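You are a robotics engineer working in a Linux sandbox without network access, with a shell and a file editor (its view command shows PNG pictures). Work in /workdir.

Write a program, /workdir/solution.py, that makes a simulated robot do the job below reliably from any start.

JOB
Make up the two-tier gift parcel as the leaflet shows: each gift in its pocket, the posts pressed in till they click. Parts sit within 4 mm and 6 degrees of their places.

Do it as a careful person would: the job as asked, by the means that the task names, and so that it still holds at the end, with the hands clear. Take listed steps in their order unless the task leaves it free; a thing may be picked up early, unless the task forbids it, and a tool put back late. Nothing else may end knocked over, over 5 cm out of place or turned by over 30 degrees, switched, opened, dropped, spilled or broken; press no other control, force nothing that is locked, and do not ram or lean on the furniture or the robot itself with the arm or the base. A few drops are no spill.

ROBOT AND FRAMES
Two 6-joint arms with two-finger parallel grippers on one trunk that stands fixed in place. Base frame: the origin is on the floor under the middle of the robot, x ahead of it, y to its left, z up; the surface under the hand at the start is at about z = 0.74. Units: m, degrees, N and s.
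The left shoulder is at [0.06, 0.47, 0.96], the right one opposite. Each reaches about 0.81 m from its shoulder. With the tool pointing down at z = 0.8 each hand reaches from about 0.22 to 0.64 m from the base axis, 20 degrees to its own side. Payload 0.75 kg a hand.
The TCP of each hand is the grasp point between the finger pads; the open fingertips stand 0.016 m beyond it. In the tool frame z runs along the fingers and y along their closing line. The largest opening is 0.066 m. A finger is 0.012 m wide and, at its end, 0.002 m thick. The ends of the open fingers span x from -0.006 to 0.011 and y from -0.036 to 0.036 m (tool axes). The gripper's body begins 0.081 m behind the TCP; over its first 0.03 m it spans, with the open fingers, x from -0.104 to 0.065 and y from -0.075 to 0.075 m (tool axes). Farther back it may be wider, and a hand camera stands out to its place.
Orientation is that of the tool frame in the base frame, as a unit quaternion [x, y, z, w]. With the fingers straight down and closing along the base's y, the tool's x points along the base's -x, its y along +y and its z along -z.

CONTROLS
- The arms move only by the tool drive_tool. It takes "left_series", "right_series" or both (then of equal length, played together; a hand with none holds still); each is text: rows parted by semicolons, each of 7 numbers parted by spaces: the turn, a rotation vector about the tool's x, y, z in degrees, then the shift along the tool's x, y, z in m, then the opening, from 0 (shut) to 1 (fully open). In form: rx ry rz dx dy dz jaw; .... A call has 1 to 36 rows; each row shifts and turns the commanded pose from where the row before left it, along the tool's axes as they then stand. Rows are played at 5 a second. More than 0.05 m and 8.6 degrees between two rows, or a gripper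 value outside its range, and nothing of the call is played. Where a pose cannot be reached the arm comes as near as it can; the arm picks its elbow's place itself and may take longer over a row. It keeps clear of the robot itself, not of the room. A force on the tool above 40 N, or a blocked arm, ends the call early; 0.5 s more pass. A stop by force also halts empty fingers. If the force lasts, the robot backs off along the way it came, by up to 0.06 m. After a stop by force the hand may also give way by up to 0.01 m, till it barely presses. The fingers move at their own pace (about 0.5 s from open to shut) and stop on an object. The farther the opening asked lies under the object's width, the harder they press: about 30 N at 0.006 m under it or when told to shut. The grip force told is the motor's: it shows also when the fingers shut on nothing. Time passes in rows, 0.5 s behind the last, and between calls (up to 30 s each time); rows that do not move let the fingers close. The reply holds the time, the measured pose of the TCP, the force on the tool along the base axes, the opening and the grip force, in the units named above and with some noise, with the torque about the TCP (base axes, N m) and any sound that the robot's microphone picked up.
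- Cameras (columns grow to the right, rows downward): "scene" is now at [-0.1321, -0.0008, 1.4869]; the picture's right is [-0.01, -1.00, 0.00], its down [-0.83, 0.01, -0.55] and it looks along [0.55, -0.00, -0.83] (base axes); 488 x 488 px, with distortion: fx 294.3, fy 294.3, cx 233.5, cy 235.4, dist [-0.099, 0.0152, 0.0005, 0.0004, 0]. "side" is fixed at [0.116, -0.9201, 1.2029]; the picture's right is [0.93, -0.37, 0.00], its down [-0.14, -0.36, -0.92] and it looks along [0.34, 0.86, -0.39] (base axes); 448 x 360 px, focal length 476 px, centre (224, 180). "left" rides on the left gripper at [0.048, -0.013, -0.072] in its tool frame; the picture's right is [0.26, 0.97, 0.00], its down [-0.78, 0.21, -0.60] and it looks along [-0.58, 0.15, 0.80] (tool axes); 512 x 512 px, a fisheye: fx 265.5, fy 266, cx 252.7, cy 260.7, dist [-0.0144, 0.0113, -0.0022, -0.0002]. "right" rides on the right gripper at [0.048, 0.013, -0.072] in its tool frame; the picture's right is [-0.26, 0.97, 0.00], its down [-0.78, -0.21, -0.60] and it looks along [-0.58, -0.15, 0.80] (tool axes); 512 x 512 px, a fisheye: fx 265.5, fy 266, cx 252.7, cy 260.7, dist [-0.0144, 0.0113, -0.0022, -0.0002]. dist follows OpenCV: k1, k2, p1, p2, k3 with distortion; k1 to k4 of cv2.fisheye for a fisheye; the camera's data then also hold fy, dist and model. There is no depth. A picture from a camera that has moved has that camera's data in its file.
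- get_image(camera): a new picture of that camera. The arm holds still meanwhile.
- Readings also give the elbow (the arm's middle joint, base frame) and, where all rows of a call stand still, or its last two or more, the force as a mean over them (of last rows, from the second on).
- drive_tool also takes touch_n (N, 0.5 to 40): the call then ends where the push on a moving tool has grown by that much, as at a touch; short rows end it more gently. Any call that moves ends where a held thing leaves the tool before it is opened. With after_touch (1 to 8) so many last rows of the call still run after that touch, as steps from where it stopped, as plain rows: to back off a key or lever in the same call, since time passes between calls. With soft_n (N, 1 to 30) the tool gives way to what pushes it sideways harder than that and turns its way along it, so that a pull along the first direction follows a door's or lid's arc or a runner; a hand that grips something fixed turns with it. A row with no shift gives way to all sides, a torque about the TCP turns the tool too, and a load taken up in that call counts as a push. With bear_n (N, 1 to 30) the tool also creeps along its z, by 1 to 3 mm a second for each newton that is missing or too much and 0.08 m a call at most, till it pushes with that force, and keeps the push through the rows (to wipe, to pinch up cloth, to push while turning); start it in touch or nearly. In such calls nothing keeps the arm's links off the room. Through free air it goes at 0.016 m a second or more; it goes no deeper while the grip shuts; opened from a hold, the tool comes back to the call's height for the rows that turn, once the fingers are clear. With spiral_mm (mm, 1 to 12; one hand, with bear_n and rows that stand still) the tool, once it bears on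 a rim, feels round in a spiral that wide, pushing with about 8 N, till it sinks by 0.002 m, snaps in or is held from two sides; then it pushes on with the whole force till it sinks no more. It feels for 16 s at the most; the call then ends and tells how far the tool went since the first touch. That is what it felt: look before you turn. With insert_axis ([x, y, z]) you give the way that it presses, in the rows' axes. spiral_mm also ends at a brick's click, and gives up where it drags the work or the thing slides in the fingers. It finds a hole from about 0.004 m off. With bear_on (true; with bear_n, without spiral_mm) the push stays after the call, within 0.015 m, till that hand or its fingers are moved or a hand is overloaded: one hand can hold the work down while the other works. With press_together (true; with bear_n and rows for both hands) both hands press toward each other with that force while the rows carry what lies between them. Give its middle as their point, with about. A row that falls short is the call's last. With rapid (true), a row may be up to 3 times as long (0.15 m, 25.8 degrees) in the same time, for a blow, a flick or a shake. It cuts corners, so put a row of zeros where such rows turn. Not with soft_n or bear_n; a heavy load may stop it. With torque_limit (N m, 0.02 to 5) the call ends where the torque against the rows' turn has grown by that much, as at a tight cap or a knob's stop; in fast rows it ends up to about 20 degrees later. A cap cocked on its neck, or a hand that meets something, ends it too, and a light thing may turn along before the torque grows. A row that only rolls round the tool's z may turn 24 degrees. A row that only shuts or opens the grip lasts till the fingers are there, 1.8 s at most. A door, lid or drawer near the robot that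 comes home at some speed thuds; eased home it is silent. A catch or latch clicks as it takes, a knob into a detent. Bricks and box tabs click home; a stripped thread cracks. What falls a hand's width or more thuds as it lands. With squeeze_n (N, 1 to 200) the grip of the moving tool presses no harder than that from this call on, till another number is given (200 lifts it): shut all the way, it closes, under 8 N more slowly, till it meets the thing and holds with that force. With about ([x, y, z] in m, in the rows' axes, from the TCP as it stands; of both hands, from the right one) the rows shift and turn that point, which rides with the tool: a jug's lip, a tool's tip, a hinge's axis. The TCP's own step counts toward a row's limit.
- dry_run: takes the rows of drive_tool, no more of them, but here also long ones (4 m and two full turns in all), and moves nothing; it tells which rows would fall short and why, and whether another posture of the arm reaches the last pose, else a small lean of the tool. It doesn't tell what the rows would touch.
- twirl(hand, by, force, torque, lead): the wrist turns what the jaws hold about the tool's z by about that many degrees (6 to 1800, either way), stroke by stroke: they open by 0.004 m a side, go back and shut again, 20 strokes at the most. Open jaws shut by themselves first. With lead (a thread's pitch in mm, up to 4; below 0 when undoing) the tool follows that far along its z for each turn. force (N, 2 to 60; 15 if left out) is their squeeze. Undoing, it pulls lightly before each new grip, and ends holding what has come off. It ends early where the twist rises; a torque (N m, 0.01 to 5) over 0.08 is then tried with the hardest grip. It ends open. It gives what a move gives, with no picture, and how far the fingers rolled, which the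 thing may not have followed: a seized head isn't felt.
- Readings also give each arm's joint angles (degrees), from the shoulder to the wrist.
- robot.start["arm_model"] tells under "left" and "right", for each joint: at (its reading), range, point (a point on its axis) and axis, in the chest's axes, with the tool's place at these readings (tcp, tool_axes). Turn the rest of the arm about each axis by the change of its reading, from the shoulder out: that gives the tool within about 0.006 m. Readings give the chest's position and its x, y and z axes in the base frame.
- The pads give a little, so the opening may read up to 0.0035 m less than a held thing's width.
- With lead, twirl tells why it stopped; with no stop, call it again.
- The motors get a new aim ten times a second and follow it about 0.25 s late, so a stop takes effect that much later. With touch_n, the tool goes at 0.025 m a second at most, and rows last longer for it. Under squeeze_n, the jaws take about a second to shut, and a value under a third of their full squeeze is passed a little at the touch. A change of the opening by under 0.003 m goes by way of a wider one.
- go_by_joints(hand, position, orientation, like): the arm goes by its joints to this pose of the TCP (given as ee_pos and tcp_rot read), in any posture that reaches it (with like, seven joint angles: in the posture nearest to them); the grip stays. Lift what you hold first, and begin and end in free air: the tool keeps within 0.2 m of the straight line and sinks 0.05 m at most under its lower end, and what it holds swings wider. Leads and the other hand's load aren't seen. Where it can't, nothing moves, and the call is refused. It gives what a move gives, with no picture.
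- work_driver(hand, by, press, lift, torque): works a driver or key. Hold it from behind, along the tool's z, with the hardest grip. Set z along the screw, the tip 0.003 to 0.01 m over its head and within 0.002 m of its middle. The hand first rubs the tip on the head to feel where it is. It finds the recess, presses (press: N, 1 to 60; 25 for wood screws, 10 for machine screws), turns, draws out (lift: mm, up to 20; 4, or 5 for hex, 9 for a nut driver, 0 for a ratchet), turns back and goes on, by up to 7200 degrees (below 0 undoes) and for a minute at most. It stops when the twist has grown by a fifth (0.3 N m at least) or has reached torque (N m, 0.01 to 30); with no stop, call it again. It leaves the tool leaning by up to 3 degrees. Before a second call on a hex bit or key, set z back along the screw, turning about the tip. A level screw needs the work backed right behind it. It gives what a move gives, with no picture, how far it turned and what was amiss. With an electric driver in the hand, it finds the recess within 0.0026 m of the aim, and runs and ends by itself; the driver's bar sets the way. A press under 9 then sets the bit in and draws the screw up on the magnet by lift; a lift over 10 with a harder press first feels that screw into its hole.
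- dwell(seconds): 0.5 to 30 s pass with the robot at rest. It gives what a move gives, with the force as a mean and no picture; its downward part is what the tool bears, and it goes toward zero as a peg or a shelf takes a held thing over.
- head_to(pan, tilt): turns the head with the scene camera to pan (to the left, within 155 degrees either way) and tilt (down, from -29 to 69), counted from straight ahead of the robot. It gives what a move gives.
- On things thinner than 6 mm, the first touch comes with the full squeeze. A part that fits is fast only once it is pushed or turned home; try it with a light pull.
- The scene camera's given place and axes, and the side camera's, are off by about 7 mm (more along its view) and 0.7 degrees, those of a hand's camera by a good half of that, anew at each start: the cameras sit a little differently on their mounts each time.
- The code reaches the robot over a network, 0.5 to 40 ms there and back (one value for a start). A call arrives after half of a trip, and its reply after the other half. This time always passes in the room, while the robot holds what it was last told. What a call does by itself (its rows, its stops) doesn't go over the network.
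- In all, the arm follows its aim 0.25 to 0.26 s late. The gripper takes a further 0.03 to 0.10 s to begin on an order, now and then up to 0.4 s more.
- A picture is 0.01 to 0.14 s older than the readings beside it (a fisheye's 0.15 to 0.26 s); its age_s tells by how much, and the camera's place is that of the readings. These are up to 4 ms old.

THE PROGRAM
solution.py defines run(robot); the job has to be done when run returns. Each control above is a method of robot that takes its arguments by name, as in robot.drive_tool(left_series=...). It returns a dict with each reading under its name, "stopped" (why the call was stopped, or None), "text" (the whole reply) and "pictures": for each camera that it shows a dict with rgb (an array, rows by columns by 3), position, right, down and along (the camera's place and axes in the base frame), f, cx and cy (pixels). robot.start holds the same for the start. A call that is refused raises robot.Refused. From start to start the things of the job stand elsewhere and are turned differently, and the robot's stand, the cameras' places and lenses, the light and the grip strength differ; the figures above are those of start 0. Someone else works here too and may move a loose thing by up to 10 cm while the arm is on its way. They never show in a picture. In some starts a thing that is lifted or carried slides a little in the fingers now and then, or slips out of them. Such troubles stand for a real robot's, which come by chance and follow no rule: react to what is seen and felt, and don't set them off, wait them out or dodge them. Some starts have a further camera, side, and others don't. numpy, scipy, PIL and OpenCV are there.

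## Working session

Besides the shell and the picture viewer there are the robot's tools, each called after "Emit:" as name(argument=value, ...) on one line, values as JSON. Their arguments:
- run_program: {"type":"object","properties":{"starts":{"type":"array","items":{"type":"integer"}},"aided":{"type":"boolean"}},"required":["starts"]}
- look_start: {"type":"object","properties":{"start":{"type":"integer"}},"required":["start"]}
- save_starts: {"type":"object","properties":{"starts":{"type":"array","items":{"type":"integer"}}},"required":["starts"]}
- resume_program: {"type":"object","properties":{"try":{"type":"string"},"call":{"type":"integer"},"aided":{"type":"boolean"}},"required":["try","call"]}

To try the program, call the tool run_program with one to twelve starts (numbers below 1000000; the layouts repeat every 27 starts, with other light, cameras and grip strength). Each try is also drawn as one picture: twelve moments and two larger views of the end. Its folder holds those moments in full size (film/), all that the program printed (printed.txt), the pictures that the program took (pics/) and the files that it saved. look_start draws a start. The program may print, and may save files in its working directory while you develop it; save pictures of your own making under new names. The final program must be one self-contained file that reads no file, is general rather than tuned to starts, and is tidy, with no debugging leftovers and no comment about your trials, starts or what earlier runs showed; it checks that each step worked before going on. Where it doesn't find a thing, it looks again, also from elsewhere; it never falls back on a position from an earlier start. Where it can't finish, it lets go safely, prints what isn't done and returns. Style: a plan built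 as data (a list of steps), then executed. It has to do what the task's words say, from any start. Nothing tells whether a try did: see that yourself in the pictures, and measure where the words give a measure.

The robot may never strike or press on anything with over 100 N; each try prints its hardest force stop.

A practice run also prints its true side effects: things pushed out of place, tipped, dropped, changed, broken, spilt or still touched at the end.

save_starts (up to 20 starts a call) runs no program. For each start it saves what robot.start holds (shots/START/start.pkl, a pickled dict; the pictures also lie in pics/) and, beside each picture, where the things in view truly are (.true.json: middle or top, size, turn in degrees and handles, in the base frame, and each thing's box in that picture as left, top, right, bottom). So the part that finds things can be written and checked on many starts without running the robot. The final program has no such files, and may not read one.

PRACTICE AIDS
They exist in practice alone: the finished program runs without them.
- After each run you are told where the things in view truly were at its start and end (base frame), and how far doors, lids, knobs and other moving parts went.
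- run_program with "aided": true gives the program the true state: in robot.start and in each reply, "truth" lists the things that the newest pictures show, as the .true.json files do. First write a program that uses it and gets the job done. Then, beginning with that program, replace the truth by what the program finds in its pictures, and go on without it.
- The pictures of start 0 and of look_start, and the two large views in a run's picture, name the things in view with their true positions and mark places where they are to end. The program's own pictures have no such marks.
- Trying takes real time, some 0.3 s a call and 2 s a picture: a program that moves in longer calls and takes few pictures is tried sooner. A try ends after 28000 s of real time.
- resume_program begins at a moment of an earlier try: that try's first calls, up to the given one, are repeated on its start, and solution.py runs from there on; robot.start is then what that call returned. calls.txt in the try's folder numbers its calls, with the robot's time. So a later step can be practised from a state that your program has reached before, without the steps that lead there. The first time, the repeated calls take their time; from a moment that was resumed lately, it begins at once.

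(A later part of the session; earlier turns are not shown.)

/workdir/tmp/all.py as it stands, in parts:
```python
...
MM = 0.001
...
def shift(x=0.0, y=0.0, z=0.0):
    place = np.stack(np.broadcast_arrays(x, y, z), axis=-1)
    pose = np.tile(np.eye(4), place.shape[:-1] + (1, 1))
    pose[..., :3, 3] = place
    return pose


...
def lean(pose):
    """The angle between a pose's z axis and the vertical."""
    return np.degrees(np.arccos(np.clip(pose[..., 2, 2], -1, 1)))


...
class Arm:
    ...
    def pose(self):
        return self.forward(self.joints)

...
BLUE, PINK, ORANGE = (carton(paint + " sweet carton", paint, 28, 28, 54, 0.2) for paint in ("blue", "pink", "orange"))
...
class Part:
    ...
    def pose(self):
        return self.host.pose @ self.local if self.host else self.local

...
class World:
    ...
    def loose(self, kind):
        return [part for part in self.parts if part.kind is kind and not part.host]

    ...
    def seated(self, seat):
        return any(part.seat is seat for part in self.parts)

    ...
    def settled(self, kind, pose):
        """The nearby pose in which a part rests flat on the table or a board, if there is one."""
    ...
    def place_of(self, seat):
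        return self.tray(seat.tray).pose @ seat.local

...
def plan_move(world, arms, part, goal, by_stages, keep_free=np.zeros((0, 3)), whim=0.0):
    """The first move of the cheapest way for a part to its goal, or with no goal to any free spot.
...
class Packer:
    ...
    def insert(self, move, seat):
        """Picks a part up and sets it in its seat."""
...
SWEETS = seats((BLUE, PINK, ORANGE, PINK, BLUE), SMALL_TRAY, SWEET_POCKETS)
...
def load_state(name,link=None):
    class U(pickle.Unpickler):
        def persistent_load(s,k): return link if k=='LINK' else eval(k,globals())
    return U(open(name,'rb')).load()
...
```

```bash
cd /workdir/runs; grep -a -B400 -A75 "no way is found" 051_start216/out.txt | grep -a "blue\|Could\|ASIDE" | cut -c1-140 | tail -22; grep -a "find blue" 051_start216/out.txt; echo; awk '/set the arch/{f=1} f' 051_start228/out.txt | grep -a "arch\|WEDGED\|in hand\|refit small" | cut -c1-130 | head -32; grep -a -h "sits arch [2-9]" 051_*/out.txt | awk -F'[][]' '{split($2,v," "); printf "%.1f ",sqrt(v[1]^2+v[2]^2+v[3]^2)}'
```

```text
== CP 536 blue sweet carton t 898.4 cpu 112 03:43:43
 FILL blue sweet carton left cost 4.4 w28 (534 139 l0 y80) tilt 30 (429 -77 l0 y90) tilt 30 
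  refit blue sweet carton 1 0.76 [ 0.2 -0.3  1.3  0.1  0.4 -0. ]  
  LANDED blue sweet carton short 1.1 [ 1.1 -1.   1.1  0.1  0.4 -0. ]
  sits blue sweet carton 1 0.81 [ 0.3 -1.8 -0.6  0.4  0.4  0.4] 
== CP 675 blue sweet carton t 1117.5 cpu 123 03:46:58
Could not put the sweets in the small tray: no way is found to bring the blue sweet carton to its place.
  sits blue sweet carton 5 0.65 [-0.1 -0.2  0.2  0.2 -0.2 -0.4] 
  refit blue sweet carton 6 0.57 [-0.3  0.   1.4 -0.6  0.9 -0.4]  
== CP 714 blue sweet carton t 1212.8 cpu 136 03:48:19
 FILL blue sweet carton left cost 12.8 w54 (592 130 l90 y-17) tilt 20 (398 378 l90 y150) tilt 20 
  refit blue sweet carton 1 0.70 [ 1.1  0.3  0.6  0.   0.1 -0.5]  
  refit blue sweet carton 1 0.83 [-0.4 -0.1  1.3 -0.4 -0.4  0.1]  
 FILL blue sweet carton left cost 5.6 w28 (396 378 l90 y150) tilt 54 (433 75 l0 y-0) tilt 36 
  refit blue sweet carton 1 0.69 [ 0.1  0.1 -0.9  0.  -0.   0.1]  
  find blue sweet carton 0.60 [533.9 139.1 765.3] lean 0 +
  find blue sweet carton 0.42 [591.5 130.3 751.9] lean 92 
  find blue sweet carton 0.41 [591.1 130.5 752.6] lean 89 
  find blue sweet carton 0.55 [591.8 130.  751.5] lean 91 +

== CP 728 set the arch in its holes t 1188.6 cpu 112 03:47:52
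== CP 728 arch t 1188.6 cpu 112 03:47:52
 FILL arch right cost 4.8 w13 (657 -244 l1 y90) tilt 20 (476 -6 l0 y179) tilt 21 
  refit arch 1 0.67 [-1.8  0.8  0.9 -0.2 -1.1 -0. ]  
  in hand 1 0.18 [-0.   0.  -0.5  0.   0.5  0. ] w 11.2 
  refit small tray 1 0.46 [-0.2  0.1  0.   0.   0.  -0. ]  unsettled
  refit small tray 3 0.54 [ 0.2  0.7  0.9  0.  -0.   0. ]  unsettled
  in hand 3 0.56 [-1.6 -0.6  0.6 -1.  -0.6  0.1] w 11.2  93 123 [ 0.7 -0.2  0. ] [-0.7 -1.3  0.2] [-0.5  1.4 -1.3]
  LANDED arch short 3.6 [-0.2  0.9  3.6 -0.4  0.4 -0. ]
  WEDGED [-0.4  0.6  0.8 -0.6  0.3  2.5] [-0.  -0.5 -0.1 -0.1 -0.2 -1. ]
  sits arch 1 0.02 [-0.2  2.4  0.1  0.3  0.2  1.7] 
  refit small tray 3 0.14 [-0.4 -1.4 -0.5  0.   0.   0.3]  unsettled
  sits arch 4 0.61 [ -0.2  15.3  -1.2 -10.9   0.3   0.9] loose
  sits arch 4 0.61 [ -0.2  15.3  -1.2 -10.9   0.3   0.9] loose
  refit arch 4 0.61 [-0.1  0.   0.  -0.  -0.   0. ]  unsettled
Could not set the arch in its holes: the arch does not sit in its place.
  refit small tray 4 0.28 [-0.4 -0.4  0.  -0.   0.   0.1]  unsettled
  refit arch 3 0.58 [-0.1  0.1  0.1  0.1  0.   0. ]  unsettled
  refit small tray 4 0.27 [ 0.6 -0.2 -0.1  0.  -0.   0.1]  unsettled
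== CP 825 set the arch in its holes t 1401.1 cpu 129 03:50:59
== CP 825 arch t 1401.1 cpu 129 03:50:59
 FILL arch left cost 4.0 w13 (476 10 l11 y-180) tilt 37 (477 -6 l0 y180) tilt 36 
  refit arch 1 0.41 [ 0.8  0.2  0.5  0.3 -0.3  0.3]  unsettled
  in hand 1 0.23 [-0.2 -0.4 -0.4  0.2  0.6  0.1] w 13.5 
  refit small tray 1 0.00 [-0.1  0.  -0.   0.   0.  -0. ]  unsettled
  refit small tray 3 0.11 [ 0.2  1.1  0.4  0.  -0.  -0. ]  unsettled
  in hand 3 0.51 [-0.3 -0.1 -0.7 -0.4 -0.2  0.1] w 13.5  51 126 [ 0.4 -0.5 -0.6] [0.7 0.2 1.2] [-1.4  0.3 -0.8]
  LANDED arch short 2.0 [ 0.8 -0.9  2.   0.9  0.3  0.1]
  WEDGED [ 0.7 -0.   2.  -0.3  0.4  2.4] [ 0.  -0.6 -0.   0.3  0.  -0.8]
  sits arch 1 0.47 [ 0.5 -0.7  0.3 -0.5 -0.7  1.2] 
== CP 859 check the arch t 1445.7 cpu 131 03:51:48
  refit small tray 3 0.30 [-0.7  0.1 -0.5  0.   0.1  0. ]  unsettled
0.8 1.7 1.0 0.9 1.0 0.7 0.9 1.8 1.5 15.3 15.3 1.2 0.9 1.4 
```

```bash
cd /workdir/dev; cat > /tmp/t.py <<'EOF'
import sys; sys.path.insert(0,'/workdir/dev')
from off import *
p=load_state('/workdir/runs/051_start216/cp/675.pkl'); W=p.world; part=W.loose(BLUE)[0]; seat=[s for s in SWEETS if not W.seated(s)][0]; T=part.pose.copy(); S=W.settled(BLUE,T)
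print(T[:3,3]*1e3,lean(T),None if S is None else S[:3,3]*1e3)
for n,P in [('dz%.1f'%d,shift(z=d*MM)@T) for d in(0,.5,1,2.5)]+[('settled',S)]+[('settled dx%d dy%d'%(x,y),shift(x*MM,y*MM)@S) for x,y in((3,0),(0,-3),(-3,0),(0,3),(8,-8))]:
    part.pose=P; m=plan_move(W,p.arms,part,W.place_of(seat),True); print(n,m and '%.1f'%m.cost)
EOF
python3 /tmp/t.py; grep -n "settled" src/*.py | grep -v '#D$' | cut -c1-170
```

```text
[591.83 130.04 751.45] 90.80108194327484 [591.83 130.04 754.  ]
dz0.0 None
dz0.5 None
dz1.0 None
dz2.5 None
settled None
settled dx3 dy0 12.8
settled dx0 dy-3 None
settled dx-3 dy0 None
settled dx0 dy3 12.8
settled dx8 dy-8 None
src/h_world.py:147:    def settled(self, kind, pose):
src/h_world.py:160:        views, settled = best_views(views, kind, part.pose, screens), self.settled(kind, part.pose)
src/h_world.py:164:            tilt = 1.5 if settled is None else 0.4
src/h_world.py:168:        sureness, pose = track(kind, part.pose if settled is None else settled, views, screens, doubts, floor=floor)
```

```bash
cd /workdir/dev; ls; wc -l src/*; cat /tmp/t.py; cat src/f_kinds*
```

```text
calib.py
dbg.py
e.py
e1.py
e2.py
ed.py
fin.py
final_049.py
final_051.py
fk.py
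h.py
l1.py
m1.py
mk.sh
mont.py
o.sh
off.py
old
p1.py
p2.py
p3.py
p4.py
p5.py
pa.sh
plot.py
q.py
rp.py
s.py
src
src_047
src_048
st.py
t1.py
t2.py
t3.py
w1.py
w2.py
w3.py
w4.py
w4.sh
w5.py
w6.py
w7.py
w8.py
wrap.py
x1.py
x2.py
x3.py
x4.py
x5.py
x6.py
x7.py
x8.py
y.py
    31 src/a_head.py
    95 src/b_geometry.py
   133 src/c_shapes.py
   307 src/d_arm.py
   176 src/e_vision.py
   303 src/f_kinds.py
   281 src/g_finding.py
   266 src/h_world.py
   189 src/i_planning.py
   516 src/j_packer.py
  2297 total
import sys; sys.path.insert(0,'/workdir/dev')
from off import *
p=load_state('/workdir/runs/051_start216/cp/675.pkl'); W=p.world; part=W.loose(BLUE)[0]; seat=[s for s in SWEETS if not W.seated(s)][0]; T=part.pose.copy(); S=W.settled(BLUE,T)
print(T[:3,3]*1e3,lean(T),None if S is None else S[:3,3]*1e3)
for n,P in [('dz%.1f'%d,shift(z=d*MM)@T) for d in(0,.5,1,2.5)]+[('settled',S)]+[('settled dx%d dy%d'%(x,y),shift(x*MM,y*MM)@S) for x,y in((3,0),(0,-3),(-3,0),(0,3),(8,-8))]:
    part.pose=P; m=plan_move(W,p.arms,part,W.place_of(seat),True); print(n,m and '%.1f'%m.cost)

# ---------------------------------------------------------------- the kinds of parts

# Ranges of hue, saturation and value, each with how much it counts.
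PAINTS = {
    "green": [((54, 132), (0.2, 0.56), (0.1, 1.1), 1), ((60, 118), (0.25, 0.7), (0.1, 1.1), 1)],
    "brown": [((10, 24), (0.26, 0.8), (0.06, 0.75), 1), ((14, 32), (0.52, 0.82), (0.06, 0.4), 1)],
    "purple": [((-105, -38), (0.17, 0.7), (0.06, 1.1), 1), ((-105, 8), (0.15, 0.55), (0.08, 0.5), 0.8)],
    "blue": [((-160, -110), (0.12, 0.9), (0.1, 1.1), 1)],
    "pink": [((-40, -3), (0.12, 0.56), (0.22, 1.1), 1), ((-40, 16), (0.15, 0.54), (0.22, 1.1), 0.8)],
    "orange": [((19, 32), (0.62, 1.1), (0.28, 1.1), 1), ((19, 40), (0.48, 1.1), (0.9, 1.1), 0.9)],
    "red": [((-8, 15), (0.56, 1.1), (0.1, 1.1), 1), ((-6, 6), (0.3, 1.1), (0.45, 1.1), 0.9)],
    "yellow": [((32, 62), (0.68, 1.1), (0.2, 1.1), 1), ((37, 62), (0.4, 1.1), (0.8, 1.1), 1)],
    "cream": [((0, 70), (-0.1, 0.35), (0.3, 1.1), 1)],
    "gold": [((36, 65), (0.38, 0.78), (0.3, 1.1), 1), ((42, 65), (0.2, 0.78), (0.6, 1.1), 1)],
    "wine": [((-3, 18), (0.42, 0.9), (0.1, 1.1), 1)],
    "bamboo": [((31, 46), (0.48, 0.74), (0.16, 1.1), 1), ((38, 52), (0.42, 0.72), (0.5, 1.1), 1)],
    "cane": [((28, 40), (0.47, 0.68), (0.25, 1.1), 1), ((28, 50), (0.38, 0.68), (0.7, 1.1), 0.7)],
    "wood": [((22, 62), (0.14, 0.56), (0.2, 1.1), 1)],
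}
UPRIGHT, LEANING, ON_FACE, ON_SIDE, ON_HEAD = np.eye(4), turn("x", 45), turn("x", 90), turn("y", 90), turn("x", 180)
ALL_ROUND = range(-180, 180, 6)
FLAT_TILTS = np.arange(42, 67, 6)
FROM_ABOVE = np.array([0, 0, 9.0])


def likeness(rgb, paint, balance=1.0):
    """From 0 to 1, how much colours look like a paint. The balance undoes the camera's cast."""
    flat = np.r_[np.zeros((1, 3)), rgb.reshape(-1, 3)] / 255
    hue, saturation, value = cv2.cvtColor(np.float32([flat * balance]), cv2.COLOR_RGB2HSV)[0].T
    channels, best = ((hue + 180) % 360 - 180, saturation, np.where(flat[:, 0] > 0.97, 1, np.minimum(value, 1))), 0
    for *ranges, worth in PAINTS[paint]:
        for values, (low, high), softness in zip(channels, ranges, (5, 0.08, 0.08)):
            worth = np.minimum(worth, np.minimum(values - low, high - values) / softness + 0.5)
        best = np.maximum(best, worth)
    return best[1:].reshape(rgb.shape[:-1])


@dataclass(eq=False)
class Grasp:
    pose: np.ndarray        # of the tool, in the part's frame
    width: float
    opening: float
    cost: float
    skew: float = 0.0       # how far the fingers stand askew to the part, which only does to draw it nearer

    def flush(self, local):
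        """The nearest pose in the tool's frame at which the part lies flush with both pads."""
        return inverse(self.pose @ twist(untwist(inverse(local @ self.pose)) * [1, 0, 1, 0, 1, 0]))


def pinches(width, places, tilts, yaws=(0,), backs=(0,), gap=7, cost=0.0, axes=UPRIGHT):
    """Grasps at places in a part, tilted about the closing line and drawn back along the fingers."""
    return [Grasp(shift(*np.multiply(place, MM)) @ axes @ turn("z", yaw) @ turn("y", 180 - tilt)
                  @ shift(-PAD_MIDDLE, 0, -back * MM),
                  width * MM, min((width + 2 * gap) * MM, OPENING), cost + 0.04 * back)
            for place, tilt, yaw, back in itertools.product(places, tilts, yaws, backs)]


class Kind(Solid):
    """A kind of part, with the ways in which it can rest and be held."""

    def __init__(self, name, pieces, weight, turns, grasps, rests, pitch=3 * MM):
        super().__init__(*pieces, pitch=pitch)
        self.name, self.weight, self.rests = name, weight, rests
        self.turns = turns          # in how many turns about z it looks the same; 0 if it is round
        self.symmetries = turn("z", np.linspace(0, 360, turns or 24, endpoint=False))
        self.foot, self.middle = -self.corners[:, 2].min(), (self.corners.min(0) + self.corners.max(0)) / 2
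        self.grasps = [grasp for grasp in grasps if self.distance(carry(grasp.pose, BODY_SKIN)).min() > 6 * MM]
        self.shell = self.surface(10 * MM)

    def flat_side(self, pose):
        """The direction in the part that would point up, if it fell flat from a pose."""
        up = pose[2, :3]
        return unit(up * [1, 1, 0]) if not self.turns and abs(up[2]) < 0.5 else np.sign(up) * (abs(up) == abs(up).max())

    def resting(self, rest, place):
        """The pose of a rest with the lowest point at the given place."""
        return shift(*place) @ shift(z=-carry(rest, self.corners)[:, 2].min()) @ rest


class Painted(Kind):
    """A kind of part that is known by the paints of its pieces."""

    SWELL = 0.7

    def __init__(self, name, painted, weight, turns, grasps, rests, bands=(), seal=0.0):
        super().__init__(name, [piece for _, piece in painted], weight, turns, grasps, rests)
        self.paints = np.array([paint for paint, _ in painted])
        self.bands = bands          # rings (radius, z, way) where the first paint gives way to another
        self.seal = seal * MM       # z of the gold seal that marks the top
        outward = unit(self.one_side + self.other_side)
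        exposed = self.distance(self.points + 0.5 * MM * outward) > 0
        if bands:
            exposed &= self.points[:, 2] > bands[-1][1] * MM
        self.probes = np.random.default_rng(0).permutation(np.flatnonzero(exposed))[:90]
        edge, outward = self.points[self.probes], outward[self.probes]
        share = np.linspace(0, 1, len(self.probes))[:, None]
        self.skin = edge - outward * (2 * MM + 0.15 * np.ptp(self.corners, axis=0).min() * share)
        self.halo = edge + outward * (3 * MM + 9 * MM * share)

    def outline(self, eye):
        edges = [super().outline(eye)]
        for radius, z, way in self.bands:
            points = (ring(radius, 32) + [0, 0, z]) * MM
            points = points[(unit(eye - points) * ring(1, 32)).sum(1) > 0.3]
            outward = np.tile([0, 0, way], (len(points), 1))
            edges.append((points, unit(np.cross(points, outward)), outward, np.zeros(len(points), int)))
        return [np.concatenate(column) for column in zip(*edges)]

    def contrast(self, view, profiles, pieces):
        trust = np.zeros((len(profiles), profiles.shape[1] - 4))
        for paint in set(self.paints[pieces]):
            chosen = self.paints[pieces] == paint
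            like = np.pad(cv2.blur(likeness(profiles[chosen], paint, view.balance), (5, 1)), ((0, 0), (4, 4)), "edge")
            trust[chosen] = 0.08 + 0.92 * like[:, :-12] * (1 - 0.7 * like[:, 12:])
        return norm(across(profiles)), trust

    def filling(self, poses, views, bodies=()):
        """For each pose, the share of the part that the views show in its paint, less that of its surroundings."""
        points, shown, total = np.array([carry(poses, self.skin), carry(poses, self.halo)]), 0, 1.0
        sides = [side[self.probes] @ np.swapaxes(poses[..., :3, :3], -1, -2)
                 for side in (self.one_side, self.other_side)]
        for view in views:
            pixels, sight = view.project(points), unit(view.eye - points[0])
            one, other = ((sight * side).sum(-1) for side in sides)
            front = np.maximum(one, other) > -0.3 * (not self.seal)
            weights = [front, front & (np.minimum(one, other) < 0.3 * (not self.seal))] * sample(view.open, pixels)
            if bodies:
                weights = weights * view.sees(points, bodies)
            like = sample(view.painted(self.paints[0], bool(self.seal)), pixels)
            for paint in set(self.paints) - {self.paints[0]}:
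                wears = self.paints[self.piece[self.probes]] == paint
                like[0] = np.maximum(like[0], sample(view.painted(paint), pixels[0]) * wears)
            shown, total = shown + (like * weights).sum(-1) / 255, total + weights.sum(-1)
        inside, around = shown / total
        return inside - 0.8 * around


@dataclass(frozen=True)
class Hollow:
    """A pocket or a hole in a tray; it is round unless it has a second half width."""
    x: float
    y: float
    half_x: float
    half_y: float = 0.0

    @property
    def shows_floor(self):
        return (self.half_y or self.half_x) > 10

    def holds(self, points, margin=0.0):
        away = abs(points[:, :2] / MM - [self.x, self.y])
        if self.half_y:
            return (away < np.add([self.half_x, self.half_y], margin)).all(1)
        return norm(away) < self.half_x + margin

    def rim(self):
        """Points on the rim, and the directions into the hollow."""
        if self.half_y:
            halves, points, inward = np.array([self.half_x, self.half_y, 0]), [], []
            for axis, side in itertools.product((0, 1), (-1, 1)):
                count = int(min(halves[1 - axis] / 2.5, 36))
                for along in np.linspace(-0.85, 0.85, count) if count > 1 else [0]:
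                    points.append(halves * (side * np.eye(3)[axis] + along * np.eye(3)[1 - axis]))
                    inward.append(-side * np.eye(3)[axis])
        else:
            points = ring(self.half_x, 32 if self.shows_floor else 12)
            inward = -unit(points)
        return (np.array(points) + [self.x, self.y, 0]) * MM, np.array(inward)


class Tray(Kind):
    """A rattan tray with a green insert; the origin is the middle of the insert's top."""

    TO_FLOOR, TO_SHADE, TO_RATTAN = range(3)
    SWELL = 0.001

    def __init__(self, name, half_x, half_y, foot, depth, hollows, weight, grasps):
        xs, ys, zs = np.array([half_x, half_x + 7]), np.array([half_y, half_y + 7]), (-foot, 32 - foot)
        super().__init__(name, [block((-half_x, half_x), (-half_y, half_y), (-foot, 0)),
                                *(block(side * xs, (-ys[1], ys[1]), zs) for side in (-1, 1)),
                                *(block((-xs[1], xs[1]), side * ys, zs) for side in (-1, 1))],
                         weight, 1, grasps, [UPRIGHT], pitch=12 * MM)
        self.insert, self.hollows, self.depth = Hollow(0, 0, half_x, half_y), hollows, depth * MM
        self.rims = {hollow: hollow.rim() for hollow in (self.insert, *hollows)}
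        self.skin = block(np.linspace(-half_x, half_x, 5), np.linspace(-half_y, half_y, 4), [3]) * 0.9

    def contains(self, points):
        return super().contains(points) & ~np.any([hollow.holds(points, 3) for hollow in self.hollows], axis=0)

    def outline(self, eye):
        def at_height(points, z):
            return points + (eye - points) * ((z - points[:, 2]) / (eye[2] - points[:, 2]))[:, None]

        points, inward = self.rims[self.insert]
        edges = [(points, -inward, self.TO_RATTAN)]
        for hollow in self.hollows:
            points, inward = self.rims[hollow]
            if hollow.shows_floor:
                floor = points - [0, 0, self.depth]
                over_floor = hollow.holds(at_height(points, -self.depth), -1.5)
                over_wall = ((eye - points) * inward).sum(1) > 0.2 * eye[2]
                in_sight = hollow.holds(at_height(floor, 0), -3)
                edges += [(points[over_floor], inward[over_floor], self.TO_FLOOR),
                          (points[over_wall], inward[over_wall], self.TO_SHADE),
                          (floor[in_sight], inward[in_sight], self.TO_FLOOR)]
            else:
                edges.append((points, inward, self.TO_SHADE))
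        points, outward = np.vstack([edge[0] for edge in edges]), np.vstack([edge[1] for edge in edges])
        kinds = np.concatenate([np.full(len(edge[0]), edge[2]) for edge in edges])
        seen = self.insert.holds(at_height(points, 8 * MM), -2.5)
        return points[seen], np.cross(outward[seen], [0, 0, 1]), outward[seen], kinds[seen]

    def contrast(self, view, profiles, kinds):
        change, to_shade = across(profiles), (kinds == self.TO_SHADE)[:, None]
        return (np.where(to_shade, -change[..., 1], change[..., 0]),
                np.where(to_shade, greenness(profiles[:, :-4]), 1.0))

    def pattern(self, eye, pitch):
        """Points in the plane of the insert, with 1 where green is seen and -1 where it is not."""
        xs, ys = (np.arange(-n, n + 1) * pitch for n in (int((self.insert.half_x + 15) * MM / pitch),
                                                         int((self.insert.half_y + 15) * MM / pitch)))
        points = grid(xs, ys, [0.0])
        below = points + (points - eye) * self.depth / eye[2]
        green = self.insert.holds(points)
        for hollow in self.hollows:
            if hollow.shows_floor:
                green &= ~(hollow.holds(points) & hollow.holds(below))
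        return points, np.where(green, 1.0, -1.0)

    def filling(self, pose, views, bodies=()):
        """The share of the insert that the views show green."""
        points, signs = self.pattern(FROM_ABOVE, 6 * MM)
        points = carry(pose, points[(signs > 0) & self.insert.holds(points, -12)])
        greens = [greenness(sample(view.rgb, view.project(points)))[view.sees(points, [*bodies, *view.own_hand()])]
                  for view in views]
        return np.concatenate([[0], *greens]).mean()


def carton(name, paint, width, depth, height, weight):
    box, square = block(*np.outer([width, depth, height], [-0.5, 0.5])), width == depth
    places, ends = [(0, 0, height / 2 - 16)], [(side * (width / 2 - 13), 0, height / 2 - 14) for side in (-1, 1)]
    grasps = pinches(depth, places, ALL_ROUND, backs=(0, 6, 11))
    grasps += pinches(depth, [(0, 0, 19 - height / 2)], range(60, 301, 6), backs=(6,), cost=1.0)
    if square:
        grasps += pinches(height, [(0, 0, 0), (0, 0, 5)], range(-60, 61, 10), backs=(3, 9), cost=1.0, axes=ON_FACE)
    else:
        grasps += pinches(width, places, ALL_ROUND, (90,), backs=(0, 6, 12), cost=0.8)
        grasps += pinches(depth, ends, range(-60, 61, 6), cost=1.0)
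    return Painted(name, [(paint, box)], weight, 4 if square else 2, grasps,
                   [UPRIGHT, ON_FACE] + [ON_SIDE] * (not square), seal=height / 2)


def jar(name, paint):
    shoulder = np.vstack([drum(21.7, 3, 11, 32), drum(19, 15, 17, 32)[32:]])
    painted = [(paint, drum(20.2, 17, 28, 32)), (paint, shoulder), ("cream", drum(21.9, -16, 3, 32)),
               (paint, drum(21.5, -28, -16, 32))]
    grasps = pinches(44, [(0, 0, 11)], ALL_ROUND)
    grasps += pinches(43, [(0, 0, 14)], [*FLAT_TILTS, *-FLAT_TILTS], backs=(9,), cost=1.5)
    return Painted(name, painted, 0.9, 0, grasps, [UPRIGHT, ON_FACE, ON_HEAD], bands=((21.9, 3, -1), (21.9, -16, 1)))


def hoop():
    """The pieces of the arch on both sides of its grip, which is at the origin."""
    angles = np.radians(np.linspace(0, 78, 9))
    spine = np.r_[[[112, 0, -96.5]], np.c_[112 * np.cos(angles), 0 * angles, 50 * np.sin(angles) - 50]] * MM
    slopes = np.r_[0, np.degrees(np.arctan2(112 * np.sin(angles), 50 * np.cos(angles)))]
    rings = carry(shift(*spine.T) @ turn("y", -slopes), ring(4.3, 12) * MM)
    return [("cane", np.vstack(pair) * [side, 1, 1]) for side in (-1, 1) for pair in zip(rings, rings[1:])]


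CARTON_POCKETS = [Hollow(x, 35, 29.15, 18.2) for x in (-66, 0, 66)]
JAR_POCKETS = [Hollow(x, -48, 23.15) for x in (-90, -30, 30, 90)]
POST_HOLES = [Hollow(x, y, 5.05) for x in (-112, 112) for y in (7, 63)]
LARGE_TRAY = Tray("large tray", 127.7, 82.9, 21, 16.6, CARTON_POCKETS + JAR_POCKETS + POST_HOLES, 4.7,
                  pinches(7.7, [(-33, 31, 3), (33, 31, 3)], range(-30, 31, 6), (90, 270), gap=8))

SWEET_POCKETS = [Hollow(x, 12, 15.1, 15.1) for x in (-76, -38, 0, 38, 76)]
PEG_HOLES = [Hollow(x, y, 4.55) for x in (-112, 112) for y in (-28, 28)]
ARCH_HOLES = [Hollow(x, 0, 5.6) for x in (-112, 112)]
SLOT = Hollow(0, -30, 36, 2.4)
SMALL_TRAY = Tray("small tray", 127.8, 45.7, 19, 14.6, SWEET_POCKETS + PEG_HOLES + ARCH_HOLES + [SLOT], 2.7,
                  pinches(45.8, [(0, 12, 4.5)], range(-24, 25, 6), (90, 270))
                  + pinches(49.6, [(0, -28, 4.5)], range(-24, 25, 6), (0, 180)))

TEA = carton("tea carton", "green", 56, 34, 76, 0.5)
COFFEE = carton("coffee carton", "brown", 56, 34, 76, 0.5)
DATES = carton("date carton", "purple", 56, 34, 76, 0.5)
JAM, HONEY = jar("jam jar", "red"), jar("honey jar", "yellow")
BLUE, PINK, ORANGE = (carton(paint + " sweet carton", paint, 28, 28, 54, 0.2) for paint in ("blue", "pink", "orange"))
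GIFTS = (TEA, COFFEE, DATES, JAM, HONEY, BLUE, PINK, ORANGE)
POST = Painted("post", [("bamboo", drum(*size)) for size in ((6.5, -38, 40.5), (3.5, 40.5, 65), (4.3, -52, -38))],
               0.1, 0, pinches(13, [(0, 0, 30)], range(-132, 133, 6), gap=6), [UPRIGHT, ON_FACE])
SIGN = Painted("sign", [("wine", block((-35, 35), (-1.5, 1.5), (-23, 23)))], 0.1, 2,
               pinches(3, [(0, 0, 15)], range(-60, 61, 6), backs=(0, 5, 10), gap=5)
               + pinches(3, [(22, 0, 15)], range(-60, 61, 6), backs=(0, 5), gap=5, cost=0.7), [UPRIGHT, ON_FACE])
ARCH = Painted("arch", [("gold", carry(ON_SIDE, drum(7.5, -24, 24)))] + hoop(), 0.3, 2,
               [grasp for roll in (0, -10, 10, -20, 20)
                for grasp in pinches(13, [(0, 0, 0)], range(-60, 61, 6),
                                     gap=9, cost=abs(roll) / 25, axes=turn("x", roll))],
               [UPRIGHT, ON_FACE])
```

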